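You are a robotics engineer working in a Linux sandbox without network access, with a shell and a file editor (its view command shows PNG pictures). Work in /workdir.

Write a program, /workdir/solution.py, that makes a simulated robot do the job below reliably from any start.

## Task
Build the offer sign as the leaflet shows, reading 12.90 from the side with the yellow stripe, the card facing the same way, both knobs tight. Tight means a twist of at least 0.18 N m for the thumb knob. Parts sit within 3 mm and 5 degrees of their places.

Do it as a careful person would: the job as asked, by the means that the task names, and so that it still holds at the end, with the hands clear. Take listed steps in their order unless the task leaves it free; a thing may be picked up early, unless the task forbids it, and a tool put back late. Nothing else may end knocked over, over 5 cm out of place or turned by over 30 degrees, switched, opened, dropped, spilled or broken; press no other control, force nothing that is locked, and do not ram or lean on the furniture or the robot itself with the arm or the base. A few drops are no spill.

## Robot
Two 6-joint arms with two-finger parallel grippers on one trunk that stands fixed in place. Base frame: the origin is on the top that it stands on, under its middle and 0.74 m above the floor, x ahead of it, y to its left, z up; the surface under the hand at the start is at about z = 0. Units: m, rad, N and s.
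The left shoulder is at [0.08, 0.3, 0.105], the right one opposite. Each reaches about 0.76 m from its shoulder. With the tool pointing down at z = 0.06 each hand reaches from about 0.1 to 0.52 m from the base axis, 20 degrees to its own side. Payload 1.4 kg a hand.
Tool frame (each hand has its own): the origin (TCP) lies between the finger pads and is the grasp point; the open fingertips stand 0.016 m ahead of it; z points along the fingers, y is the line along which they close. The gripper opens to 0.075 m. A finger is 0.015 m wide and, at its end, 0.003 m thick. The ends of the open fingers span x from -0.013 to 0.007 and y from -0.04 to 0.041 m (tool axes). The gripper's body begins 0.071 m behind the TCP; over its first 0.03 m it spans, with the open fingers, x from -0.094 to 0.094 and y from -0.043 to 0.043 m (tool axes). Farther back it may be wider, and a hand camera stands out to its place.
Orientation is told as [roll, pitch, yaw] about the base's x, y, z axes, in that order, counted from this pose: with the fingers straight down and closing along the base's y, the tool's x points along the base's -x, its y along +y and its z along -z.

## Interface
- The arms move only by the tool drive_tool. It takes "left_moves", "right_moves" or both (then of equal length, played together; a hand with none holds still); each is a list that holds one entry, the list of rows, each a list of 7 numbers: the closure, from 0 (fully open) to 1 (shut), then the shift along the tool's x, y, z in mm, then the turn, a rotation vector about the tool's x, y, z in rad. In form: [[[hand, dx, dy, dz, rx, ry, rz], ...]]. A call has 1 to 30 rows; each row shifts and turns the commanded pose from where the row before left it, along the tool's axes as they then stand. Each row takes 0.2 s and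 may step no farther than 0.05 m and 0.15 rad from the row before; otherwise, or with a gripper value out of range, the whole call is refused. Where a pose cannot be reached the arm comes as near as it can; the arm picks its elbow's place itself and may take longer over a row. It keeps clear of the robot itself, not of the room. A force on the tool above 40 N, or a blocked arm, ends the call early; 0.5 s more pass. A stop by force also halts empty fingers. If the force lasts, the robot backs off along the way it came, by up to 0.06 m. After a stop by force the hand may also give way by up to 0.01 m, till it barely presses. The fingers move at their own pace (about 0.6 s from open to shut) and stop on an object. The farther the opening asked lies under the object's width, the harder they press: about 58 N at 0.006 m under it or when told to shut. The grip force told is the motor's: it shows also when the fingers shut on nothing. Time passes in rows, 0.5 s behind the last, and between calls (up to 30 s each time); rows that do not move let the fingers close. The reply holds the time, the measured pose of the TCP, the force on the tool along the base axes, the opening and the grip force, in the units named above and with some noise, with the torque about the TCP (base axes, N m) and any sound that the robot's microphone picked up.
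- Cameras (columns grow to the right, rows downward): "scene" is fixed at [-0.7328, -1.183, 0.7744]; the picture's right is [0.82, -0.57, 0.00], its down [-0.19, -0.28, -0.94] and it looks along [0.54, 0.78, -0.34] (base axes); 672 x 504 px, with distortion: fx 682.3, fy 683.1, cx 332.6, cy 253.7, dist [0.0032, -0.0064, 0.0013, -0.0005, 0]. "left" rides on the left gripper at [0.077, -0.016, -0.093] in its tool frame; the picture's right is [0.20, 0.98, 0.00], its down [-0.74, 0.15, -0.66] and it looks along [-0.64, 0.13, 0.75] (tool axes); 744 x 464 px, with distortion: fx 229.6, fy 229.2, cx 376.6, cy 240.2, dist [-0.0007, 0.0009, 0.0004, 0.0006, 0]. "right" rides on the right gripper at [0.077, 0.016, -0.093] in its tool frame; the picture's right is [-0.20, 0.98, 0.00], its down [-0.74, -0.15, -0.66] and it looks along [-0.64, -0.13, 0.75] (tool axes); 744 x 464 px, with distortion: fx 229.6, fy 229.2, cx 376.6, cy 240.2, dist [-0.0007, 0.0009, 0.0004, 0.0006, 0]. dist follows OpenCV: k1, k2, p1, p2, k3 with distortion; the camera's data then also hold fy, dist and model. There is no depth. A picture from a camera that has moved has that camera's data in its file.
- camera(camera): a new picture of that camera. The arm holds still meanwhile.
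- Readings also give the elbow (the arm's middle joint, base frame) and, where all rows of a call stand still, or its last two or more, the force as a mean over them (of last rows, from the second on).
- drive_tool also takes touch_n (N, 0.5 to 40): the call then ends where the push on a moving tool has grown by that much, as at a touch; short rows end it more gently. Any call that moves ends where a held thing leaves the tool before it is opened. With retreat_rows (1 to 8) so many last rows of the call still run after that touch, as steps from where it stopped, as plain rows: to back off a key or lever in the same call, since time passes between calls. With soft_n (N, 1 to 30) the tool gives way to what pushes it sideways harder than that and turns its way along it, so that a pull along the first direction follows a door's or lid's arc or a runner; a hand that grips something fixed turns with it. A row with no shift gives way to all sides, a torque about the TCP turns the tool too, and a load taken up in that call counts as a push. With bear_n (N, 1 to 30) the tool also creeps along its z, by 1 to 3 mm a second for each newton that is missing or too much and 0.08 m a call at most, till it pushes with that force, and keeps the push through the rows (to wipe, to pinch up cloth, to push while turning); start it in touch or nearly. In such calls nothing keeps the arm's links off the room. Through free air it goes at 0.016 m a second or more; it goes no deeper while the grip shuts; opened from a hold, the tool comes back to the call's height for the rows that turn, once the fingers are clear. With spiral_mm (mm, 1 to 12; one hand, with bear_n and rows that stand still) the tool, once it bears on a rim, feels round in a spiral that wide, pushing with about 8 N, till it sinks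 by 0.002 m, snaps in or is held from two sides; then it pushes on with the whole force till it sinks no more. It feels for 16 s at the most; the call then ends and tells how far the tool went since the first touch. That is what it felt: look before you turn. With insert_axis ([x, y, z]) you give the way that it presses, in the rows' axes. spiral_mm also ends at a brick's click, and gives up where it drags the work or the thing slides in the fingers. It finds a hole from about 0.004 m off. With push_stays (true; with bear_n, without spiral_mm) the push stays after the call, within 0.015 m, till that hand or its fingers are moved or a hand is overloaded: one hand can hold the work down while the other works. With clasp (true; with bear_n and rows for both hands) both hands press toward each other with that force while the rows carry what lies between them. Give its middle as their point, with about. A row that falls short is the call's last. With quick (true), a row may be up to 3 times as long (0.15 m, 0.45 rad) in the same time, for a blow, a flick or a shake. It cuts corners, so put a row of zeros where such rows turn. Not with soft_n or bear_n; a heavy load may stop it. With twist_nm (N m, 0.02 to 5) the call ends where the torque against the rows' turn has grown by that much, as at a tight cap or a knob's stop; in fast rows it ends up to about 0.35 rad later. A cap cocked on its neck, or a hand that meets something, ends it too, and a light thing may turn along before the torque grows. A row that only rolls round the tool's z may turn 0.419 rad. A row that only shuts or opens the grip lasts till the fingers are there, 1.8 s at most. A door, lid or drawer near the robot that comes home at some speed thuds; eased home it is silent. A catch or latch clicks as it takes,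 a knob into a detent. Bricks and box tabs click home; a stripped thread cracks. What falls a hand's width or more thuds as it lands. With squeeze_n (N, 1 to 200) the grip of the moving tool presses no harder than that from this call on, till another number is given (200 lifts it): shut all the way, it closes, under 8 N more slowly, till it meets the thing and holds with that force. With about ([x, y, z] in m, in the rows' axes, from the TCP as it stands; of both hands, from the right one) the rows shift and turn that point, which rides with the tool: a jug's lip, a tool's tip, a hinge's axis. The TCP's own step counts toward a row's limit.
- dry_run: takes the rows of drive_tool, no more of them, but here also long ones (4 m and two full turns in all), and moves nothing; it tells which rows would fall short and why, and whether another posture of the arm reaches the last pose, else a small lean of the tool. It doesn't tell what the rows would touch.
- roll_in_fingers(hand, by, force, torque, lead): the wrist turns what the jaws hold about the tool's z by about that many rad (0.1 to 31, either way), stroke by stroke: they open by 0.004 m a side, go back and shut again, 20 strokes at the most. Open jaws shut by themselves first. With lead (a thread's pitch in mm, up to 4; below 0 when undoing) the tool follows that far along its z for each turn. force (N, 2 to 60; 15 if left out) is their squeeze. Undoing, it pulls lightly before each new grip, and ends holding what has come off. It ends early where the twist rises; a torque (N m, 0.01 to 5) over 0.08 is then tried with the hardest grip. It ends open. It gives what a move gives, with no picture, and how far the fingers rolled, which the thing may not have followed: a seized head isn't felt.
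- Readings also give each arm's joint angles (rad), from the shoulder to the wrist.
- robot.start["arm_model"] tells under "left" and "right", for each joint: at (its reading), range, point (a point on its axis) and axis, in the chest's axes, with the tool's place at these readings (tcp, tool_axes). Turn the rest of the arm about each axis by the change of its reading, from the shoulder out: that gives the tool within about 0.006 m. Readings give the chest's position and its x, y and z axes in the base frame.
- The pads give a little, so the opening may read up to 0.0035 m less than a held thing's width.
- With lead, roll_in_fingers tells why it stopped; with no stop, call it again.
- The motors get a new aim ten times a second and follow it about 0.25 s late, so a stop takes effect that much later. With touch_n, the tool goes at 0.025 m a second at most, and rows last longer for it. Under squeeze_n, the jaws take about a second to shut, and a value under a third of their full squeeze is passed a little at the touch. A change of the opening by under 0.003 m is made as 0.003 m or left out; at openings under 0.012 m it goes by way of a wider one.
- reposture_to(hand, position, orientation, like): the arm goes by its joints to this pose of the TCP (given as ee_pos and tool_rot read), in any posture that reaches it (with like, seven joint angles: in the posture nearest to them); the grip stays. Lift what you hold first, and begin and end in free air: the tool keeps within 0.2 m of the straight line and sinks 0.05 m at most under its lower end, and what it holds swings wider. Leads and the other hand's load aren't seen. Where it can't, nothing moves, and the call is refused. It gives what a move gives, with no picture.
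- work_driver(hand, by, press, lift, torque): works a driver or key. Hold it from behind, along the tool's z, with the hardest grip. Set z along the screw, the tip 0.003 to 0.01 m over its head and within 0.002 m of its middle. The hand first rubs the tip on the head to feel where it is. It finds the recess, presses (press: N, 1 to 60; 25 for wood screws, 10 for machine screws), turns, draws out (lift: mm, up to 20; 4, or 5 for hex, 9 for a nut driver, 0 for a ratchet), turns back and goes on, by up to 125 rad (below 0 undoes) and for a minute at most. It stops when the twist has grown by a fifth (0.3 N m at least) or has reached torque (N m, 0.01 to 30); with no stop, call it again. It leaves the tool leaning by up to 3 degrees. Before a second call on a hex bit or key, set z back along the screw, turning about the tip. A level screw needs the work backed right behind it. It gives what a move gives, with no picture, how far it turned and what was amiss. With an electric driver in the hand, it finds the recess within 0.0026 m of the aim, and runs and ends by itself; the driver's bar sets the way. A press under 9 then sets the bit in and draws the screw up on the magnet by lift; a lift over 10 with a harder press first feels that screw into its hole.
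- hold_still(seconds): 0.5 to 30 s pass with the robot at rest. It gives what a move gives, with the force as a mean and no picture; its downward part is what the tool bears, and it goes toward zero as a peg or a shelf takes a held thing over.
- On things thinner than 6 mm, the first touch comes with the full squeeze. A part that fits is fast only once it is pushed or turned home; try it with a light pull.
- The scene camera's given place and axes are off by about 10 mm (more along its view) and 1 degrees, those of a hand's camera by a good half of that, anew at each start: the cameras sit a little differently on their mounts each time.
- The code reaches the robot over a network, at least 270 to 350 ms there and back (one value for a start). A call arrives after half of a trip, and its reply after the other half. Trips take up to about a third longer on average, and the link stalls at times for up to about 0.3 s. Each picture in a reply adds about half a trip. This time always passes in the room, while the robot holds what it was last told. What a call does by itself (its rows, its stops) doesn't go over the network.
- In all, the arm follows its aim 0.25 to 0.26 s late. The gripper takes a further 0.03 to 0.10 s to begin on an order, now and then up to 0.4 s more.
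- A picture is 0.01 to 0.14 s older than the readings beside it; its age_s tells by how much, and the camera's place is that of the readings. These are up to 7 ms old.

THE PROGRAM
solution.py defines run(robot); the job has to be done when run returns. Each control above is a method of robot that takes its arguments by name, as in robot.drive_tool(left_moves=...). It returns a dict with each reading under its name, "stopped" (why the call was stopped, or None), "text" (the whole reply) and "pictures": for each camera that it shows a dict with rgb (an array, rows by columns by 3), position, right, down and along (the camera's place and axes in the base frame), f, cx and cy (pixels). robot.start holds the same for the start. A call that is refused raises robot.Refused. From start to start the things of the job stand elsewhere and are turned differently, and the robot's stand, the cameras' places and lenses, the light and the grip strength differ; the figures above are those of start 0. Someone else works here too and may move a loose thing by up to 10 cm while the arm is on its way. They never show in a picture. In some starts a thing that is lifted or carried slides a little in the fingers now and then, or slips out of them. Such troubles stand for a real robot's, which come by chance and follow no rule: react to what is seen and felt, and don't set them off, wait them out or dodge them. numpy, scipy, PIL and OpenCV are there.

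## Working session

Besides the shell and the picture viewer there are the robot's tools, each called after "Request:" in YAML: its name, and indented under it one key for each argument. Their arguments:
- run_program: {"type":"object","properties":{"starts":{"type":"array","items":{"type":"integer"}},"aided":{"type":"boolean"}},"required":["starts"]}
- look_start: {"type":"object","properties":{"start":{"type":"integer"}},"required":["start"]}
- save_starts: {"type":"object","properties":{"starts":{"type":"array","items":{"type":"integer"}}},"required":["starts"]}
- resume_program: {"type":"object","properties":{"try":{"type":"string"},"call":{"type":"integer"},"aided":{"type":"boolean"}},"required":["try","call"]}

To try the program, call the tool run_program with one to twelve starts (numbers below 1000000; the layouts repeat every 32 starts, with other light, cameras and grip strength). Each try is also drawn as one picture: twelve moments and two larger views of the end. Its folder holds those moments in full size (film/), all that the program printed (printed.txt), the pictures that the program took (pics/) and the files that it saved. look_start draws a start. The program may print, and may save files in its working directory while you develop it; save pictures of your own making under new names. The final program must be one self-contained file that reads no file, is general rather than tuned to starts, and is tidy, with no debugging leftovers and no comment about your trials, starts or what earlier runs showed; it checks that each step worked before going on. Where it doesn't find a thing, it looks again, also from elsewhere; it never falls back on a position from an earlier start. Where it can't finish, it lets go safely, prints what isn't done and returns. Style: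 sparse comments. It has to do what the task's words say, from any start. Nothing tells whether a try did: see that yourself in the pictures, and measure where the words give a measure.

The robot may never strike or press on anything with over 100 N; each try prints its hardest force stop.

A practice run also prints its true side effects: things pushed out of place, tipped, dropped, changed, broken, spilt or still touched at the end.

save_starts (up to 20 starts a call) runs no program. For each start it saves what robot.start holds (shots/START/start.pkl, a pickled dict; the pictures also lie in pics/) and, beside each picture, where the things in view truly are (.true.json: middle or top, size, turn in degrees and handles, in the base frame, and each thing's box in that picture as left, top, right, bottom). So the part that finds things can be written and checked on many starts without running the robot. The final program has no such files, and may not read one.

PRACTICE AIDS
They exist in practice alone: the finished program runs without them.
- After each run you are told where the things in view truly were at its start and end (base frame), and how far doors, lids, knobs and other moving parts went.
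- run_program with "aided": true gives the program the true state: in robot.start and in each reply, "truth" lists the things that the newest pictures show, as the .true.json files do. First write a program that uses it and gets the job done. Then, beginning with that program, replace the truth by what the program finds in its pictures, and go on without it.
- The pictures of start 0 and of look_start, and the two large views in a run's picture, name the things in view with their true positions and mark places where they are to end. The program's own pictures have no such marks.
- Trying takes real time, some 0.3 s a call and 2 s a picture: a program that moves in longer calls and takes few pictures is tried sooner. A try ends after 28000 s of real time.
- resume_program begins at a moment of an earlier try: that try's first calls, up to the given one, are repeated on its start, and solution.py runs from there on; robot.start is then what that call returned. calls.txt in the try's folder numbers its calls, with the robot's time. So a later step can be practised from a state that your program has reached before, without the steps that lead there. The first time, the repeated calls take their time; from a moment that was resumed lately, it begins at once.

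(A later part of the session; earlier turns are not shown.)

```bash
cd /workdir; sed -n '/drawing far/,$p' runs/030_start70/log.txt | cut -c1-170 | head -40; echo; grep "trouble\|found\|rake\|=====\|plan" runs/030_start59/log.txt | cut -c1-175 | head -70
```

```text
===== drawing far parts nearer call 113 cpu 66 clock 310.4
 113 plan None knob bel [-170.4, 388.2, 10.0] tilt [-0.2, 0.0] yaw -64.6 err [0.7, 2.1, -0.0] 40.4 t0
 113 rake right [4.3372 0.     0.074  0.    ] knob bel [-170.4, 388.2, 10.0] tilt [-0.2, 0.0] yaw -64.6 err [0.7, 2.1, -0.0] 40.4 t0
 117 check [0.5405] knob bel [-170.4, 388.2, 10.0] tilt [-0.2, 0.0] yaw -64.6 err [0.7, 2.1, -0.0] 40.4 t0
 120 landed [ -5.5 -33.8   3.8] knob bel [-170.4, 388.2, 10.0] tilt [-0.2, 0.0] yaw -64.6 err [0.7, 2.1, -0.0] 40.4 t0
 121 dragged [ -5.5 -33.9   4.6] knob bel [-170.4, 388.2, 10.0] tilt [-0.2, 0.0] yaw -64.6 err [0.7, 2.1, -0.0] 40.4 t0
 122 dragged [ 9.5 31.7 -4.7] knob bel [-170.4, 388.2, 10.0] tilt [-0.2, 0.0] yaw -64.6 err [-11.3, -15.6, -0.0] 16.4 t0
 143 guess 0.0
 143 hit knob [ 0.679 -0.035  0.01 ] 0.7105
 143 found None knob bel [-160.9, 406.3, 10.0] tilt [-0.3, 0.8] yaw 125.1 err [-1.8, 2.6, -0.0] 26.1 t0
 143 plan None knob bel [-160.9, 406.3, 10.0] tilt [-0.3, 0.8] yaw 125.1 err [-1.8, 2.6, -0.0] 26.1 t0
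 143 rake right [7.055 4.    0.035 0.   ] knob bel [-160.9, 406.3, 10.0] tilt [-0.3, 0.8] yaw 125.1 err [-1.8, 2.6, -0.0] 26.1 t0
 147 check [0.5946] knob bel [-160.4, 406.1, 10.0] tilt [-0.5, 0.8] yaw 125.0 err [-1.3, 2.4, 0.0] 26.0 t0
 150 landed [ 3.7  6.4 13.2] knob bel [-160.4, 406.1, 10.0] tilt [-0.5, 0.8] yaw 125.0 err [-1.3, 2.4, 0.0] 26.0 t0
 151 dragged [ 2.3  6.5 10.8] knob bel [-160.4, 406.1, 10.0] tilt [-0.5, 0.8] yaw 125.0 err [-1.3, 2.4, 0.0] 26.0 t0
 152 dragged [-19.6 -14.5   4.6] knob bel [-160.4, 406.1, 10.0] tilt [-0.5, 0.8] yaw 125.0 err [-10.4, 5.9, -3.0] 33.0 t48
 174 guess 0.0
 174 hit knob [ 0.679 -0.036  0.01 ] 0.6824
 174 found None knob bel [-160.3, 406.5, 10.0] tilt [-0.1, 0.7] yaw 116.9 err [-0.5, 2.0, -0.0] 19.9 t0
 174 plan None knob bel [-160.3, 406.5, 10.0] tilt [-0.1, 0.7] yaw 116.9 err [-0.5, 2.0, -0.0] 19.9 t0
 174 rake right [7.048 4.    0.035 0.   ] knob bel [-160.3, 406.5, 10.0] tilt [-0.1, 0.7] yaw 116.9 err [-0.5, 2.0, -0.0] 19.9 t0
 178 check [0.6053] knob bel [-160.3, 406.4, 10.0] tilt [-0.3, 0.7] yaw 116.1 err [-0.5, 1.9, 0.0] 19.1 t0
 181 landed [ 2.5  9.8 17.7] knob bel [-160.3, 406.4, 10.0] tilt [-0.3, 0.7] yaw 116.1 err [-0.5, 1.9, 0.0] 19.1 t0
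 182 dragged [ 0.5  8.7 10.5] knob bel [-160.3, 406.4, 10.0] tilt [-0.3, 0.7] yaw 116.1 err [-0.5, 1.9, 0.0] 19.1 t1
 183 dragged [-25.8 -23.7  -7.3] knob bel [-160.3, 406.4, 10.0] tilt [-0.3, 0.7] yaw 116.1 err [-25.2, -7.3, -4.0] -43.9 t90
 204 guess 0.0
 204 hit knob [ 0.675 -0.069  0.01 ] 0.5466
 204 found None knob bel [-131.4, 424.7, 10.0] tilt [-0.1, -0.0] yaw 10.0 err [1.6, 3.3, -4.0] 30.0 t90
 204 plan None knob bel [-131.4, 424.7, 10.0] tilt [-0.1, -0.0] yaw 10.0 err [1.6, 3.3, -4.0] 30.0 t90
 204 rake right [6.9564 4.     0.035  0.    ] knob bel [-131.4, 424.7, 10.0] tilt [-0.1, -0.0] yaw 10.0 err [1.6, 3.3, -4.0] 30.0 t90
 208 check [0.375] knob bel [-131.4, 424.7, 10.0] tilt [-0.1, -0.0] yaw 10.0 err [1.6, 3.3, -4.0] 30.0 t90
 211 landed [-20.    7.9  24.7] knob bel [-131.4, 424.7, 10.0] tilt [-0.1, -0.0] yaw 10.0 err [11.5, -0.9, -3.0] 8.0 t47
 212 dragged [-20.3   7.1  21.3] knob bel [-131.4, 424.7, 10.0] tilt [-0.1, -0.0] yaw 10.0 err [11.5, -0.9, -3.0] 8.0 t46
 213 dragged [ 16.2 -21.2  -3.1] knob bel [-131.4, 424.7, 10.0] tilt [-0.1, -0.0] yaw 10.0
 234 guess 0.0
 252 guess 0.0
 267 guess 0.0
 311 guess 0.0861
 311 found None
Traceback (most recent call last):

===== finding the parts call 3 cpu 0 clock 2.9
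===== drawing far parts nearer call 124 cpu 74 clock 342.1
===== the posts call 124 cpu 77 clock 342.1
 124 plan [ 0.1929 -1.      1.      0.    ] post bel [-36.3, 156.0, 91.1] tilt [8.2, -0.8] yaw -2.8 err [0.7, 0.0, 0.1] -0.8 t0
 164 plan [ 0.6024 -1.      1.      0.    ] post bel [23.6, 153.8, 91.1] tilt [2.8, 0.7] yaw -2.2 err [0.6, 0.8, 0.1] -0.2 t0
===== the tile rail call 198 cpu 89 clock 504.3
 198 plan [ 2.0902 -1.      1.      0.035 ] tile rail bel [-185.3, 218.6, 6.9] tilt [0.3, -0.6] yaw -93.3 err [-0.3, 0.6, -0.1] -0.3 t0
 216 trouble: the tile rail is not where it was None tile rail bel [-119.3, 150.4, 127.5] tilt [-90.4, 122.5] yaw -60.8
 216 trouble: the tile rail is not where it was None tile rail bel [-119.3, 150.4, 127.5] tilt [-90.4, 122.5] yaw -60.8
 231 found None tile rail bel [-142.6, 193.4, 7.0] tilt [-1.5, 0.6] yaw 99.2 err [-0.6, 0.4, -0.0] 0.2 t180
 231 plan None tile rail bel [-142.6, 193.4, 7.0] tilt [-1.5, 0.6] yaw 99.2 err [-0.6, 0.4, -0.0] 0.2 t180
 231 rake left [0.3287 0.     0.134  0.    ] tile rail bel [-142.6, 193.4, 7.0] tilt [-1.5, 0.6] yaw 99.2 err [-0.6, 0.4, -0.0] 0.2 t180
 255 found None tile rail bel [-185.1, 196.9, 7.0] tilt [1.4, 0.3] yaw -116.1 err [-0.1, 0.9, -0.0] -0.1 t180
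 255 plan None tile rail bel [-185.1, 196.9, 7.0] tilt [1.4, 0.3] yaw -116.1 err [-0.1, 0.9, -0.0] -0.1 t180
 255 rake left [2.0858 0.     0.148  1.    ] tile rail bel [-185.1, 196.9, 7.0] tilt [1.4, 0.3] yaw -116.1 err [-0.1, 0.9, -0.0] -0.1 t180
 282 found None tile rail bel [-202.3, 203.4, 7.0] tilt [0.8, 0.1] yaw 49.6 err [-0.3, 0.4, -0.0] 0.6 t180
 282 plan None tile rail bel [-202.3, 203.4, 7.0] tilt [0.8, 0.1] yaw 49.6 err [-0.3, 0.4, -0.0] 0.6 t180
 282 rake left [1.3526 0.     0.088  0.    ] tile rail bel [-202.3, 203.4, 7.0] tilt [0.8, 0.1] yaw 49.6 err [-0.3, 0.4, -0.0] 0.6 t180
 309 found None tile rail bel [-192.2, 190.8, 6.9] tilt [2.3, 1.0] yaw 59.8
 309 plan None tile rail bel [-192.2, 190.8, 6.9] tilt [2.3, 1.0] yaw 59.8
 309 rake left [1.2935 0.     0.148  0.    ] tile rail bel [-192.2, 190.8, 6.9] tilt [2.3, 1.0] yaw 59.8
 336 found None tile rail bel [-279.9, 82.3, 7.1] tilt [-0.9, 0.3] yaw -118.5 err [-0.9, 0.3, 0.1] 0.5 t180
 336 plan [ 1.9793 -1.      1.      0.035 ] tile rail bel [-279.9, 82.3, 7.1] tilt [-0.9, 0.3] yaw -118.5 err [-0.9, 0.3, 0.1] 0.5 t180
===== the price call 368 cpu 262 clock 1048.9
 368 plan [ 0.1182 -1.      1.      0.    ] tile . bel [305.7, 179.3, 24.9] tilt [-3.8, -3.0] yaw -140.8 err [1.7, 1.3, -0.1] -1.8 t0
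 406 trouble: the tile . does not go in None tile . bel [-3.8, -1.2, 79.7] tilt [6.4, 1.7] yaw 0.3 err [-0.8, -0.2, 0.7] 0.3 t1 hand [1.0, -0.1, 11.7]
 431 trouble: the tile . does not go in None tile . bel [-3.4, -2.4, 80.5] tilt [9.1, 4.4] yaw 0.5 err [-1.4, -0.4, 1.5] -0.5 t2 hand [0.6, -0.8, 12.6]
 453 trouble: the tile . does not go in None tile . bel [-3.6, -0.2, 80.2] tilt [11.5, -7.4] yaw 0.5 err [-1.6, 0.8, 1.2] -0.5 t2 hand [1.7, -0.9, 12.5]
 478 trouble: the tile . does not go in None tile . bel [-2.5, -2.9, 79.8] tilt [7.5, 4.4] yaw 0.2 err [-1.5, 0.1, 0.8] -0.8 t3 hand [0.5, -0.4, 12.2]
 495 plan [ 0.005 -1.     1.     0.   ] tile . bel [-30.4, 86.0, 25.0] tilt [0.0, -0.0] yaw 77.9 err [-0.4, 0.0, -0.0] -0.1 t0
 527 trouble: the tile . does not go in None tile . bel [-2.8, -0.6, 80.2] tilt [6.0, -3.5] yaw 0.3 err [-0.8, 1.4, 1.2] -0.7 t1 hand [1.5, -0.6, 15.3]
 548 trouble: the tile . does not go in None tile . bel [-2.8, -1.1, 80.0] tilt [12.3, 0.7] yaw 0.1 err [-0.8, -0.1, 1.0] 0.1 t1 hand [0.2, -0.3, 15.1]
 569 trouble: the tile . does not go in None tile . bel [-1.2, -1.0, 79.8] tilt [5.1, -9.1] yaw 0.1 err [-0.2, -0.0, 0.8] 0.1 t1 hand [-0.1, 0.4, 15.2]
 590 trouble: the tile . does not go in None tile . bel [-2.6, -1.2, 80.0] tilt [5.5, -3.6] yaw -0.1 err [-0.6, -0.2, 1.0] -1.1 t2 hand [-0.3, 0.1, 15.3]
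 608 plan [ 0.2712 -1.      1.      0.    ] tile . bel [-28.9, 85.2, 25.0] tilt [1.2, -0.2] yaw 78.9 err [0.1, 0.2, 0.0] -0.1 t0
 638 trouble: the tile . does not go in None tile . bel [-6.7, 3.7, 79.5] tilt [26.5, -19.3] yaw -0.2 err [-0.7, -0.3, 0.5] -0.2 t1 hand [6.8, -0.6, 21.5]
 670 trouble: the tile . does not go in None tile . bel [-4.8, 3.9, 79.4] tilt [9.6, -24.3] yaw -0.1 err [-0.8, -0.1, 0.4] 0.9 t1 hand [6.6, -0.6, 21.5]
 697 trouble: the tile . does not go in None tile . bel [-6.3, 4.2, 78.6] tilt [18.2, -26.8] yaw 0.0 err [0.7, 0.2, -0.4] 0.0 t2 hand [6.4, 0.9, 20.6]
 726 trouble: the tile . does not go in None tile . bel [-6.9, 4.1, 79.7] tilt [17.8, -23.2] yaw 0.3 err [0.1, 0.1, 0.7] 0.3 t1 hand [7.0, 0.2, 21.5]
 743 plan [ 0.005 -1.     1.     0.   ] tile . bel [49.5, 101.2, 25.0] tilt [-0.0, -0.8] yaw 3.4 err [0.5, 1.2, -0.0] -0.6 t0
 774 trouble: the tile . does not go in None tile . bel [-1.8, -0.6, 78.6] tilt [3.7, -6.8] yaw 0.2 err [-0.8, 1.4, -0.4] 0.2 t1 hand [-0.9, -0.3, 13.1]
 803 trouble: the tile . does not go in None tile . bel [-3.8, 1.0, 79.9] tilt [1.6, -7.8] yaw 0.5 err [-0.8, 1.0, 0.9] -0.5 t2 hand [-0.9, 0.0, 13.4]
 825 trouble: the tile . does not go in None tile . bel [-2.5, -1.9, 80.1] tilt [8.3, -1.0] yaw 0.3 err [-0.5, 0.1, 1.1] 0.3 t2 hand [-1.2, 0.4, 13.7]
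 847 trouble: the tile . does not go in None tile . bel [-2.7, -1.4, 79.1] tilt [4.3, 3.4] yaw 0.7 err [-0.7, 1.6, 0.1] -0.3 t2 hand [-0.5, 0.4, 13.3]
 865 plan [ 0.1957 -1.      1.      0.    ] tile . bel [48.3, 102.3, 25.1] tilt [0.7, -3.7] yaw 3.7 err [0.3, 0.3, 0.1] -0.3 t0
 897 trouble: the tile . does not go in None tile . bel [-6.6, 3.6, 79.6] tilt [19.3, -21.0] yaw -0.3 err [-0.6, -0.4, 0.6] -0.3 t1 hand [5.3, -0.5, 20.0]
 939 trouble: the tile . does not go in None tile . bel [-5.7, 3.7, 79.9] tilt [20.0, -21.8] yaw 0.4 err [-0.7, -0.3, 0.9] 1.4 t1 hand [5.5, -0.5, 20.3]
 964 trouble: the tile . does not go in None tile . bel [-3.6, 4.3, 79.3] tilt [12.6, -27.0] yaw -0.0 err [-0.6, 0.3, 0.3] 1.0 t1 hand [5.3, -0.4, 20.0]
 998 trouble: the tile . does not go in None tile . bel [-7.2, 2.6, 79.1] tilt [17.7, -21.1] yaw 0.5 err [-1.2, -0.4, 0.1] 2.5 t1 hand [4.5, -1.1, 20.6]
1015 plan [ 1.005 -1.     1.     0.   ] tile . bel [47.3, 105.8, 25.0] tilt [0.6, -6.3] yaw 2.3 err [0.3, 0.8, -0.0] 0.3 t0
1043 trouble: the tile . does not go in None tile . bel [-3.4, -0.4, 79.7] tilt [7.7, -2.2] yaw -0.1 err [0.6, 1.6, 0.7] -0.1 t1 hand [1.1, 1.0, 14.4]
1064 trouble: the tile . does not go in None tile . bel [-3.6, -2.6, 79.7] tilt [9.5, -0.2] yaw 0.2 err [-0.6, 0.4, 0.7] 0.2 t2 hand [0.3, 0.1, 14.7]
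1085 trouble: the tile . does not go in None tile . bel [-3.2, 1.1, 80.0] tilt [1.4, -16.3] yaw 0.4 err [-0.2, 1.1, 1.0] -0.6 t2 hand [1.1, 0.6, 14.8]
1111 trouble: the tile . does not go in None tile . bel [-2.4, 1.2, 80.0] tilt [-0.5, -6.6] yaw 0.1 err [-1.4, 0.2, 1.0] 0.1 t2 hand [0.3, -0.4, 14.6]
1128 plan [ 0.005 -1.     1.     0.   ] tile . bel [-100.3, -92.3, 25.0] tilt [0.4, -0.0] yaw 64.2 err [-0.3, -0.3, 0.0] 0.2 t0
1157 trouble: the tile . does not go in None tile . bel [-3.0, -2.3, 79.7] tilt [12.5, -3.2] yaw 1.0 err [-1.0, 0.7, 0.7] -0.0 t1 hand [1.2, -0.7, 14.0]
1181 trouble: the tile . does not go in None tile . bel [-2.2, -2.5, 80.2] tilt [5.8, 0.7] yaw 0.7 err [-1.2, -0.5, 1.2] -0.3 t2 hand [0.1, -0.7, 14.3]
1205 trouble: the tile . does not go in None tile . bel [-3.9, 1.0, 79.9] tilt [3.4, -7.9] yaw 0.6 err [-0.9, 1.0, 0.9] -1.4 t2 hand [1.4, -0.2, 14.1]
1231 trouble: the tile . does not go in None tile . bel [-3.0, -0.3, 80.2] tilt [-1.4, -1.2] yaw 0.2 err [-1.0, 1.7, 1.2] -0.8 t2 hand [1.7, -0.1, 14.0]
1250 plan [ 0.2957 -1.      1.      0.    ] tile . bel [-100.2, -92.0, 25.1] tilt [2.7, -0.7] yaw 64.4 err [-0.2, 0.0, 0.1] 0.4 t0
1282 trouble: the tile . does not go in None tile . bel [-6.3, 3.6, 79.0] tilt [16.2, -17.3] yaw 0.6 err [-0.3, 0.6, -0.0] 0.6 t2 hand [4.4, -0.1, 20.2]
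1308 trouble: the tile . does not go in None tile . bel [-5.6, 2.8, 79.5] tilt [18.3, -18.9] yaw 0.1 err [0.4, -0.2, 0.5] 1.1 t1 hand [4.2, 0.5, 20.1]
1329 trouble: the tile . does not go in None tile . bel [-6.9, 5.1, 80.2] tilt [13.8, -17.9] yaw 0.4 err [0.1, 1.1, 1.2] 1.4 t1 hand [5.5, 0.2, 20.2]
1355 trouble: the tile . does not go in None tile . bel [-5.7, 1.9, 80.1] tilt [8.7, -14.6] yaw 0.8 err [0.3, -0.1, 1.1] 1.8 t0 hand [4.5, 0.4, 20.4]
1372 plan [ 0.005 -1.     1.     0.   ] tile . bel [19.6, 85.7, 24.9] tilt [0.5, 0.1] yaw 108.2 err [0.6, 0.7, -0.1] 1.2 t0
1402 trouble: the tile . does not go in None tile . bel [-4.0, -1.2, 79.6] tilt [7.8, -6.3] yaw 0.7 err [0.0, 0.8, 0.6] -0.3 t1 hand [1.1, 0.2, 14.5]
1427 trouble: the tile . does not go in None tile . bel [-3.6, -1.9, 79.7] tilt [5.5, 0.8] yaw 0.6 err [-0.6, 0.1, 0.7] -0.4 t1 hand [0.7, -0.1, 14.4]
1448 trouble: the tile . does not go in None tile . bel [-3.2, -1.5, 79.7] tilt [10.0, -5.5] yaw 0.2 err [-0.2, -0.5, 0.7] -0.8 t2 hand [-0.2, 0.5, 14.7]
1475 trouble: the tile . does not go in None tile . bel [-1.8, -1.7, 79.8] tilt [4.5, 0.2] yaw 0.2 err [0.2, 0.3, 0.8] -0.8 t2 hand [0.8, 1.0, 14.8]
1494 plan [ 0.2752 -1.      1.      0.    ] tile . bel [19.2, 86.0, 24.8] tilt [2.1, -0.1] yaw 107.5 err [0.2, 1.0, -0.2] -0.5 t0
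```

```bash
cd /workdir && wc -l src/*.py && ls dev tools && ls runs | tail -20 && df -h . | tail -1 && nproc
```

```text
   133 src/a_geom.py
   197 src/b_arm.py
   158 src/c_shapes.py
   100 src/d_picture.py
   106 src/e_belief.py
   176 src/f_track.py
   266 src/g_sight.py
   212 src/h_plan.py
   159 src/i_drive.py
   250 src/j1_survey.py
   114 src/j2_read.py
   197 src/k_grasp.py
   211 src/m_handle.py
    51 src/n_seats.py
    81 src/p_knobs.py
    60 src/q_rake.py
   223 src/r_job.py
    11 src/z_run.py
  2705 total
dev:
addlay.py
allplans.sh
bases.py
body.py
body2.py
body3.py
body4.py
both.py
bring.py
bring2.py
camfit.py
common.py
far.py
flip.py
lay.py
lg.sh
lock.py
lying.py
off.py
offs.py
plans.py
plans2.py
r_all.py
r_card.py
r_hand.py
r_knob.py
r_knob2.py
r_post.py
r_probe.py
r_rail.py
r_settle.py
r_side.py
r_survey.py
r_tiles.py
rec.py
reg.py
reg2.py
reg3.py
reg4.py
routes.py
show.py
survey.py
t1.py
t2.py
t3.py
t4.py
t5.py
t6.py
v1.py
v10.py
v11.py
v12.py
v13.py
v14.py
v15.py
v16.py
v17.py
v18.py
v19.py
v2.py
v20.py
v21.py
v22.py
v3.py
v4.py
v5.py
v6.py
v7.py
v8.py
v9.py
w1.py
w2.py
w3.py
w4.py
w5.py
w6.py
w7.py
when.py
why.py
x1.py
x2.py
x3.py

tools:
a_geom.py
build.py
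ed.py
errs.py
fingerfit.py
fingerfit2.py
fit0.py
kin0.py
lib0.py
mont.py
plan_view.py
truth.py
v.py
zoom.py
027_start22
027_start23
027_start24
027_start25
027_start26
028_start27
028_start28
028_start29
028_start31
028_start36
028_start38
028_start54
028_start55
029_start31
030_start32
030_start39
030_start59
030_start63
030_start68
030_start70
/dev/vda        252G  5.9G   76G   8% /
2
```

```bash
cd /workdir && cat src/a_geom.py src/b_arm.py src/c_shapes.py
```

```text
"""Build the offer sign: posts, tile rail, 12.90, card rail, card, top rail and two knobs."""
import copy
import itertools
from collections import namedtuple
from contextlib import suppress
from functools import cache, cached_property, partial

import cv2
import numpy as np
from scipy.linalg import block_diag
from scipy.optimize import linear_sum_assignment
from scipy.spatial.transform import Rotation

EX, EY, EZ = np.eye(3)
MM = 0.001
RNG = np.random.default_rng(0)


class Failure(Exception):
    """The job can't be finished."""


class OutOfReach(Failure):
    """A thing can neither be grasped nor drawn nearer."""


class RowUpset(Failure):
    """A tile that had been fitted has left its place."""


class Trouble(Failure):
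    """A step did not work out; the job looks again and tries anew."""


class Astray(Trouble):
    """A thing is not where it was taken to be."""

    def __init__(self, thing):
        super().__init__(f"the {thing.name} is not where it was")
        self.thing = thing


# ---------------------------------------------------------------- geometry

def rot(axis, angle):
    c, s = np.cos(angle), np.sin(angle)
    i, j = (axis + 1) % 3, (axis + 2) % 3
    R = np.zeros(np.shape(angle) + (3, 3))
    R[..., axis, axis] = 1
    R[..., i, i] = R[..., j, j] = c
    R[..., j, i], R[..., i, j] = s, -s
    return R


def exp_rot(v):
    v = np.array(v, float)
    return Rotation.from_rotvec(v.reshape(-1, 3)).as_matrix().reshape(v.shape + (3,))


def log_rot(R):
    return Rotation.from_matrix(R.reshape(-1, 3, 3).copy()).as_rotvec().reshape(R.shape[:-1])


def frame(p=(0, 0, 0), R=np.eye(3)):
    T = np.zeros(np.broadcast_shapes(np.shape(p)[:-1], R.shape[:-2]) + (4, 4))
    T[..., :3, :3], T[..., :3, 3], T[..., 3, 3] = R, p, 1
    return T


def pos(T):
    return T[..., :3, 3]


def axes(T):
    return T[..., :3, :3]


def turned(R, v):
    return (R @ np.asarray(v, float)[..., None])[..., 0]


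def inv(T):
    back = axes(T).swapaxes(-1, -2)
    return frame(-turned(back, pos(T)), back)


def apply(T, points):
    points = np.asarray(points, float)
    if points.ndim == 1:
        return turned(axes(T), points) + pos(T)
    return points @ axes(T).swapaxes(-1, -2) + pos(T)[..., None, :]


def shifted(T, d):
    return frame(pos(T) + d, axes(T))


def nudged(T, d):
    """T shifted by d[:3] and turned about its own origin by d[3:], both in the outer axes."""
    return frame(pos(T) + d[..., :3], exp_rot(d[..., 3:]) @ axes(T))


def between(A, B):
    return np.concatenate([pos(B) - pos(A), log_rot(axes(B) @ axes(A).swapaxes(-1, -2))], -1)


def twists(R, centre):
    """Columns: how a shift along, and a turn about, the axes R at centre move the origin."""
    return np.block([[R, np.cross(centre, R.T).T], [np.zeros((3, 3)), R]])


def yaw_of(T):
    return np.arctan2(T[..., 1, 0], T[..., 0, 0])


def wrap(a, period=2 * np.pi):
    return (a + period / 2) % period - period / 2


def norm(v):
    return np.sqrt(np.einsum("...i,...i", v, v))


def unit(v):
    return v / np.maximum(norm(v), 1e-12)[..., None]


def grid(*values):
    return np.array(list(itertools.product(*values)), float)


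def ramp(x, zero, one):
    return np.clip((x - zero) / (one - zero), 0, 1)
# ---------------------------------------------------------------- the arms

DOWN = np.diag([-1.0, 1.0, -1.0])
LOW = np.array([-2.58, -1.535, 0.035, -1.535, -1.535, -2.059])
HIGH = np.array([2.58, 2.059, 3.054, 1.535, 1.535, 2.059])
UPPER_ARM, FOREARM, WRIST_DROP = 0.264, np.array([0.245, 0, 0.06]), 0.074
ELBOW_BEND = np.arctan2(FOREARM[2], FOREARM[0])
WRIST_TO_TCP = np.array([0.044, 0, 0.1663])
STIFFNESS = np.array([80.0, 80, 80, 10, 10, 10])
FRICTION_LAG = np.array([7, 15, 14, 14, 12, 11]) * 1e-3
FULL_GAP = 0.075

# Rows of an arm's calibration: per joint an offset, a drift, sag under weight, play against the
# travel, play under weight and a gain; then the mount's and the camera's six small errors.
OFFSET, DRIFT, SAG, PLAY, SLACK, GAIN, MOUNT, LENS = range(8)
CAL_MEAN, CAL_SPREAD = np.zeros((2, 8, 6))
CAL_MEAN[SAG] = np.array([0, 0.8, 1.4, 4, 1, 0]) * 1e-3
CAL_MEAN[PLAY] = np.array([-3, -1, -0.4, -0.8, -1.5, -1.7]) * 1e-3
CAL_MEAN[MOUNT, 4] = -0.013
CAL_SPREAD[:] = np.array([[10, 12, 12, 45, 28, 45], [1, 2, 1.2, 1.5, 2.5, 2.5], [0, 0.7, 1.2, 3, 3, 3],
                          [1.5, 1, 1, 1.2, 2.5, 2], [0, 1.5, 0.5, 2, 2, 2], [3, 3, 2, 2, 4, 2],
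                          [12, 6, 4, 10, 10, 8], [5, 5, 5, 7, 7, 7]]) * 1e-3


def chain(q):
    """Joint points, joint axes and the tool's frame, counted from the shoulder."""
    q = np.moveaxis(q, -1, 0)
    swing = rot(2, q[0])
    wrist = swing @ rot(1, q[1] + q[2] + q[3] - np.pi)
    hand = wrist @ rot(0, q[4])
    R = hand @ rot(2, q[5]) @ DOWN
    shoulder = 0.02 * swing[..., 0]
    elbow = shoulder + UPPER_ARM * (swing @ rot(1, q[1]))[..., 2]
    knuckle = elbow + swing @ rot(1, q[1] + q[2] - np.pi / 2) @ FOREARM
    centre = knuckle - WRIST_DROP * wrist[..., 2]
    points = np.stack([0 * shoulder, shoulder, elbow, knuckle, centre, centre], -2)
    pitch = swing[..., 1]
    spindles = np.stack([swing[..., 2], pitch, pitch, pitch, wrist[..., 0], hand[..., 2]], -2)
    return points, spindles, frame(centre + R @ WRIST_TO_TCP, R)


def joint_angles(T):
    """Inverse of chain; NaN where the pose is out of reach."""
    centre = pos(T) - axes(T) @ WRIST_TO_TCP
    swing = np.arctan2(centre[..., 1], centre[..., 0])
    M = rot(2, -swing) @ axes(T) @ DOWN
    pitch = np.arctan2(M[..., 0, 2], M[..., 2, 2])
    r = norm(centre[..., :2]) - 0.02 + WRIST_DROP * np.sin(pitch)
    z = centre[..., 2] + WRIST_DROP * np.cos(pitch)
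    fore = norm(FOREARM)
    c = (r * r + z * z - UPPER_ARM ** 2 - fore ** 2) / (2 * UPPER_ARM * fore)
    bend = np.arccos(np.where((abs(c) < 1) & (norm(centre[..., :2]) > 0.05), c, np.nan))
    lean = np.arctan2(r, z) - np.arctan2(fore * np.sin(bend), UPPER_ARM + fore * np.cos(bend))
    elbow = bend + ELBOW_BEND
    return np.stack([swing, lean, elbow, pitch + np.pi - lean - elbow,
                     -np.arcsin(np.clip(M[..., 1, 2], -1, 1)),
                     np.arctan2(M[..., 1, 0], M[..., 1, 1])], -1)


def within_limits(q, margin=0.05):
    return ((q > LOW + margin) & (q < HIGH - margin)).all(-1) & (q[..., 2] > ELBOW_BEND + 0.2)


def weight_torque(q):
    points, spindles, tool = chain(q)
    centres = np.concatenate([(points[..., 1:5, :] + points[..., 2:, :]) / 2,
                              apply(tool, [[-0.04, 0, -0.095]])], -2)
    weights = -9.81 * np.array([1.47, 0.98, 0.47, 0.35, 0.6])
    borne = np.triu(np.ones((6, 6)))[:, 1:] * weights
    levers = borne @ centres - borne.sum(1)[:, None] * points
    return (np.cross(levers, EZ) * spindles).sum(-1)


def finger_thickness(z):
    return np.interp(z, [-0.053, -0.012, 0.016], [0.0245, 0.0072, 0.0023])


FINGER_BACK = np.array([[-53, -48, -39, -29, -14, 16], [-91, -72, -56, -45, -30, -6]]) * MM


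def finger_back(z):
    return np.interp(z, *FINGER_BACK)


def finger_balls():
    """Balls (x, y, z, radius) that fill a finger, with small ones along its edges; y counts from the pad."""
    balls = []
    for z in np.array([14.5, 9, 3, -4, -12, -21, -31, -43, -60]) * MM:
        r = finger_thickness(z) / 2
        back, front = finger_back(z + r / 3) + r, 0.007 - r
        count = int((front - back) / max(1.8 * r, 0.007)) + 2
        balls += [(x, r, z, r) for x in np.linspace(back, front, count)]
    balls += [(finger_back(z) + 0.0015, 0.0015, z, 0.0015) for z in np.arange(0.006, -0.016, -0.004)]
    balls += [(0.0055, 0.0015, z, 0.0015) for z in np.arange(-0.002, -0.025, -0.006)]
    balls += [(0.005, finger_thickness(z) - 0.002, z, 0.003) for z in np.arange(-0.025, -0.06, -0.008)]
    for x in np.arange(-0.031, -0.09, -0.0065):
        z = np.interp(x, *FINGER_BACK[::-1])
        balls += [(x + 0.002, y, z - 0.003, 0.0035) for y in (0.0055, finger_thickness(z) - 0.002)]
    return np.array(balls)


FINGER, LIMB_BALLS = finger_balls(), 13
PALM = np.vstack([grid(np.linspace(-0.085, -0.003, 6), [-0.034, -0.016, 0, 0.016, 0.034], [-0.079], [0.0105]),
                  grid([-0.022, -0.011, 0], [-0.018, -0.006, 0.006, 0.018], [-0.07], [0.008]),
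                  grid([-0.044], [0], [-0.105, -0.13, -0.16, -0.19], [0.033]),
                  [(x, -0.003 - 0.17 * x, -0.111, 0.007) for x in np.arange(0, 0.07, 0.011)],
                  [(0.088, -0.019, -0.106, 0.017)]])


def pose_told(reply, name):
    turn = Rotation.from_euler("xyz", reply[name + "_tool_rot"]).as_matrix()
    return frame(reply[name + "_ee_pos"], turn @ DOWN)


def camera_told(shot):
    return frame(shot["position"], exp_rot(log_rot(np.array([shot["right"], shot["down"], shot["along"]]).T)))


class Arm:
    """An arm's state as read, and its true shape as far as the pictures have told it."""

    def __init__(self, name, index):
        self.name, self.side = name, 1 if name == "left" else -1
        self.home = np.array([0.06, 0.3 * self.side, 0.105])
        self.cal, self.slots = CAL_MEAN.copy(), index + np.arange(CAL_MEAN.size).reshape(8, 6)
        self.q = self.aim = self.goal = None
        self.way, self.lean, self.seen_at, self.bias = np.zeros((4, 6))
        self.lag = FRICTION_LAG.copy()
        self.gap, self.closure, self.held, self.held_gap = FULL_GAP, 0.0, None, 0.0

    def has_lost(self):
        return self.held is not None and self.gap < 0.45 * self.held_gap

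    def read(self, reply):
        q = np.array(reply[self.name + "_joint angles"])[[0, 1, 3, 4, 5, 6]]
        self.q = (q - [0, 0, 0, 0, np.pi / 2, 0]) * [-self.side, 1, 1, 1, self.side, self.side]
        self.gap = reply[self.name + "_finger_gap"]
        self.read_pose(pose_told(reply, self.name))

    def read_pose(self, T):
        """A told pose has finer steps than the told joint angles."""
        q = joint_angles(shifted(T, -self.home))
        if abs(q - self.q).max() < 0.1:
            self.q = q

    def terms(self, q, way):
        torque, one = weight_torque(q), np.ones_like(q)
        return np.stack([one, one, torque, way * one, np.tanh(torque / 0.03),
                         q - [0, 0.5, 1.3, 1, 0, 0]], -2)

    def error(self, q, way):
        return (self.terms(q, way) * self.cal[:MOUNT]).sum(-2)

    def mount(self):
        return nudged(frame(self.home), self.cal[MOUNT])

    def lens(self):
        s = self.side
        R = np.array([[0.2028 * s, 0.9792, 0], [-0.7388, 0.153 * s, -0.6563],
                      [-0.6427, 0.1331 * s, 0.7545]]).T
        return nudged(frame([0.0775, -0.0168 * s, -0.0938], exp_rot(log_rot(R))), self.cal[LENS])

    def links(self, q=None, way=0):
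        if q is None:
            q, way = self.q, self.way
        points, spindles, tool = chain(q + self.error(q, way))
        mount = self.mount()
        return apply(mount, points), spindles @ axes(mount).T, mount @ tool

    def tool(self, q=None, way=0):
        return self.links(q, way)[2]

    def solve(self, T, way=0):
        """The readings at which the tool truly stands at T."""
        q = joint_angles(inv(self.mount()) @ T)
        return q - self.error(q - self.cal[OFFSET], way)

    def jacobian(self, q, way=0):
        points, spindles, _ = self.links(q, way)
        return np.vstack([np.cross(points, spindles).T, spindles.T])

    def balls(self, q, gap):
        """Centres and radii of balls that fill the arm, the fingers first."""
        points, spindles, tool = self.links(q)
        hand = np.vstack([FINGER, FINGER * [1, -1, 1, 1], PALM * [1, self.side, 1, 1]])
        spread = np.repeat([EY / 2, -EY / 2, 0 * EY], [len(FINGER), len(FINGER), len(PALM)], 0)
        shoulder, elbow, knuckle, centre = np.moveaxis(points[..., 1:5, :], -2, 0)
        bow = unit(np.cross(knuckle - elbow, spindles[..., 2, :]))
        motor = spindles[..., 4, :]
        limbs = [(shoulder + t * (elbow - shoulder), 0.048) for t in (0.4, 0.6, 0.8, 1)]
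        limbs += [(elbow + t * (knuckle - elbow) + 0.045 * (1 - t) * bow, 0.04)
                  for t in (0.2, 0.36, 0.52, 0.68, 0.84)]
        limbs += [(knuckle, 0.048), (centre + 0.045 * motor, 0.036), (centre + 0.08 * motor, 0.039),
                  ((knuckle + centre) / 2 + 0.04 * motor, 0.036)]
        centres = np.concatenate([apply(tool, hand[:, :3] + np.multiply.outer(gap, spread)),
                                  np.stack([c for c, _ in limbs], -2)], -2)
        return centres, np.r_[hand[:, 3], [r for _, r in limbs]]
# ---------------------------------------------------------------- the parts' shapes

DARK, WHITE, RED, YELLOW, GREEN, WOOD, METAL = range(7)
QUARTER = np.pi / 2
UPRIGHT = np.eye(3)[None]
SPOKES, FACETS = rot(2, (np.arange(24) + [[0], [0.5]]) * np.pi / 12)[..., 0]


class Shape:
    """Edges to be found in pictures, boxes to keep clear of, and a coloured skin.

    It is given in mm with z from the foot, and kept in m about its middle. x runs along
    the part, and its printed side faces -y.
    """

    def __init__(self, size, colour):
        self.size, self.colour = np.array(size) * MM, colour
        self.edges, self.boxes = np.zeros((0, 13)), np.zeros((0, 6))
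        self.skin, self.halo = np.zeros((0, 7)), np.zeros((0, 10))
        self.badge = None

    def point(self, p):
        return np.asarray(p, float) * MM - self.size[2] / 2 * EZ

    def edge(self, a, b, face, other, outline_only=False):
        self.edges = np.vstack([self.edges, np.r_[self.point(a), self.point(b), face, other, outline_only]])

    def box(self, size, at=(0, 0, 0), edges=True, foot=True, painted=True, solid=True):
        half = np.array(size) / 2
        middle = at + half[2] * EZ
        if solid:
            self.boxes = np.vstack([self.boxes, np.r_[self.point(middle), half * MM]])
        for i, j, k in ((0, 1, 2), (1, 2, 0), (2, 0, 1)):
            u, v, w = np.eye(3)[[i, j, k]]
            for a, b in grid([-1, 1], [-1, 1]):
                centre = middle + a * half[i] * u + b * half[j] * v
                if edges and (foot or centre[2] > at[2]):
                    self.edge(centre - half[k] * w, centre + half[k] * w, a * u, b * v)
                for t in spaced(size[k], 30, 2) if painted else ():
                    p = self.point(centre + 5 * (a * u + b * v) + t * w)
                    self.halo = np.vstack([self.halo, np.r_[p, a * u, b * v, min(size[k] / 2, 30)]])
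            for a in (-1, 1) if painted else ():
                face = self.spots(middle + a * half[k] * w, size[i] * u, size[j] * v, a * w)
                self.skin = np.vstack([self.skin, face])
        return self

    def spots(self, middle, u, v, face):
        steps = grid(*(np.linspace(-1, 1, max(round(n / 24), 1 + (n > 10) + (n > 26))) * (n > 10) * (n / 2 - 3.5)
                       for n in (norm(u), norm(v))))
        area = norm(u) * norm(v) / len(steps)
        return np.array([np.r_[self.point(middle + a * unit(u) + b * unit(v)), face, area] for a, b in steps])

    def loop(self, corners, face):
        for a, b in zip(corners, np.roll(corners, -1, 0)):
            self.edge(a, b, face, face)
        return self

    def patch(self, middle, size, face=EZ, colour=None):
        u, v = size[0] * EX, size[1] * np.cross(face, EX)
        if colour is not None:
            kept = (self.skin[:, 3:6] @ face < 0.5) | (
                abs((self.skin[:, :3] - self.point(middle)) @ unit(np.array([u, v])).T)
                > (np.array(size) / 2 + 2) * MM).any(1)
            self.skin = self.skin[kept]
            self.badge = colour, self.spots(middle, u, v, face)
        return self.loop([middle + (a * u + b * v) / 2 for a, b in ((-1, -1), (1, -1), (1, 1), (-1, 1))], face)

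    def rod(self, radius, foot, top):
        for spoke, before, after in zip(SPOKES, np.roll(FACETS, 1, 0), FACETS):
            self.edge(radius * spoke + foot * EZ, radius * spoke + top * EZ, before, after, outline_only=True)
        return self

    def ring(self, radius, z, face):
        for a, b, facet in zip(SPOKES, np.roll(SPOKES, -1, 0), FACETS):
            self.edge(radius * a + z * EZ, radius * b + z * EZ, facet, face)
        return self

    @cached_property
    def rim(self):
        """Points all over the shape's edges, to test it against obstacles while it is carried."""
        return np.vstack([box[:3] + grid(*(np.linspace(-h, h, int(h / 0.011) + 2) for h in box[3:]))
                          for box in self.boxes])

    @cached_property
    def weight(self):
        return 9.81 * (2400 if self.colour == METAL else 850) * 8 * self.boxes[:, 3:].prod(1).sum()

    def resting(self, turns):
        """The shape's poses on the table, turned as given."""
        return frame(-(turns[..., 2, :] @ self.edges[:, :3].T).min(-1, keepdims=True) * EZ, turns)


def spaced(length, step, least):
    count = max(round(length / step), least)
    return ((np.arange(count) + 0.5) / count - 0.5) * length


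def rail(height, colour):
    return Shape((236, 24, height), colour).box((236, 24, height))


SPAN = 100
BASE = Shape((260, 96, 36), DARK).box((260, 96, 12)).patch((0, -35, 15), (121, 17), EZ, YELLOW)
TILE_RAIL = rail(14, RED).patch((0, 0, 14), (160, 15))
CARD_RAIL = rail(20, WHITE).patch((0, 0, 20), (171, 4.6)).patch((0, 0, 0), (160, 15), -EZ)
TOP_RAIL = rail(12, DARK).patch((0, 0, 0), (171, 4.6), -EZ)
for end in (-SPAN, SPAN):
    BASE.box((26, 26, 24), (end, 0, 12), foot=False, painted=False).patch((end, 0, 36), (12.8, 12.8))
    TILE_RAIL.patch((end, 0, 14), (12.7, 12.7)).patch((end, 0, 0), (12.7, 12.7), -EZ)
    CARD_RAIL.patch((end, 0, 20), (12.8, 12.8)).patch((end, 0, 0), (12.8, 12.8), -EZ)
    TOP_RAIL.loop(3.75 * rot(2, np.arange(8) * np.pi / 4)[..., 0] + (end, 0, 12), EZ)
POST = (Shape((20, 20, 170), METAL).box((12, 12, 148)).box((20, 20, 4), (0, 0, 22), painted=False)
        .rod(3, 148, 170).ring(3, 170, EZ).box((5, 5, 22), (0, 0, 148), edges=False, painted=False))
HOLDER = Shape((200, 80, 24), WOOD).box((200, 80, 24))
CARD = Shape((170, 4, 62), WHITE).box((170, 4, 62)).patch((-55, -2, 30.5), (50, 49), -EY, GREEN)
KNOB = (Shape((28, 28, 20), DARK).box((23, 23, 14), (0, 0, 6), edges=False, solid=False)
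        .ring(12.5, 20, EZ).rod(13.8, 6.5, 18).ring(13.5, 6, -EZ).rod(7.5, 0, 6).ring(7.2, 0, -EZ))
for size, z in (((18, 18, 13), 6.5), ((25, 9, 13), 6.5), ((9, 25, 13), 6.5), ((10, 10, 6.5), 0)):
    KNOB.box(size, (0, 0, z), edges=False, painted=False)
TILE_WIDTHS = {"1": 31, "2": 35, ".": 17, "9": 36, "0": 37, "3": 34, "6": 36}
TILES = {mark: Shape((width, 14, 50), YELLOW).box((width, 14, 50)) for mark, width in TILE_WIDTHS.items()}
LEAFLET = (Shape((420, 2, 297), WHITE).box((420, 2, 297)).patch((100.5, -1, 47), (181, 65), -EY, DARK)
           .box((420, 70, 200), (0, 36, 0), edges=False, painted=False))
LEAFLET_LEAN = rot(0, -0.47)
HALF_TURNS = np.array([np.eye(3), rot(0, np.pi), rot(1, np.pi), rot(2, np.pi)])


def rests_of(shape):
    """The turns in which a shape may be found on the table, but for its yaw and for half turns."""
    if shape is POST:
        return rot(1, np.array([QUARTER]))
    if shape is CARD:
        return rot(0, np.array([-QUARTER]))
    if shape is KNOB:
        return rot(0, np.array([0, 0.75, QUARTER, np.pi]))
    if shape in TILES.values():
        return np.array([np.eye(3), rot(0, -QUARTER), rot(1, QUARTER)])
    return UPRIGHT if shape is HOLDER else rot(0, np.array([0, QUARTER]))


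def stances_of(shape):
    """The turns in which a shape may be set down: the usual ones, and all."""
    turns = rests_of(shape)[:, None] @ HALF_TURNS
    return turns[0, turns[0, :, 2, 2] > -0.5], turns[abs(turns[..., 2, :]).max(-1) > 0.99]


def open_fingers(side):
    """The edges of the open fingers that stand out against the room in the hand's own camera."""
    shape, toward_lens = Shape((0, 0, 0), METAL), unit(np.array([0.7, 0, -0.7]))
    lines = [(k, a, b) for k in (-1, 1) for a, b in (((7, 2.85, 15), (7, 7.63, -12)),
                                                     ((7, 7.63, -12), (7, 23, -48.7)),
                                                     ((-7.1, 0, 14.2), (-54.1, 2.36, -41.6)))]
    lines += [(1, (6, 0, 15.7), (-6, 0, 14.3)), (-1, (4, 24.4, -62.6), (-27, 24.4, -62.6)),
              (1, (4, 26, -68.8), (-18, 26, -68.8))]
    for k, *ends in lines:
        a, b = (np.array(ends) + [0, 37.45, 0]) * [1, k * side, 1]
        shape.edge(a, b, toward_lens, toward_lens)
    return shape
```

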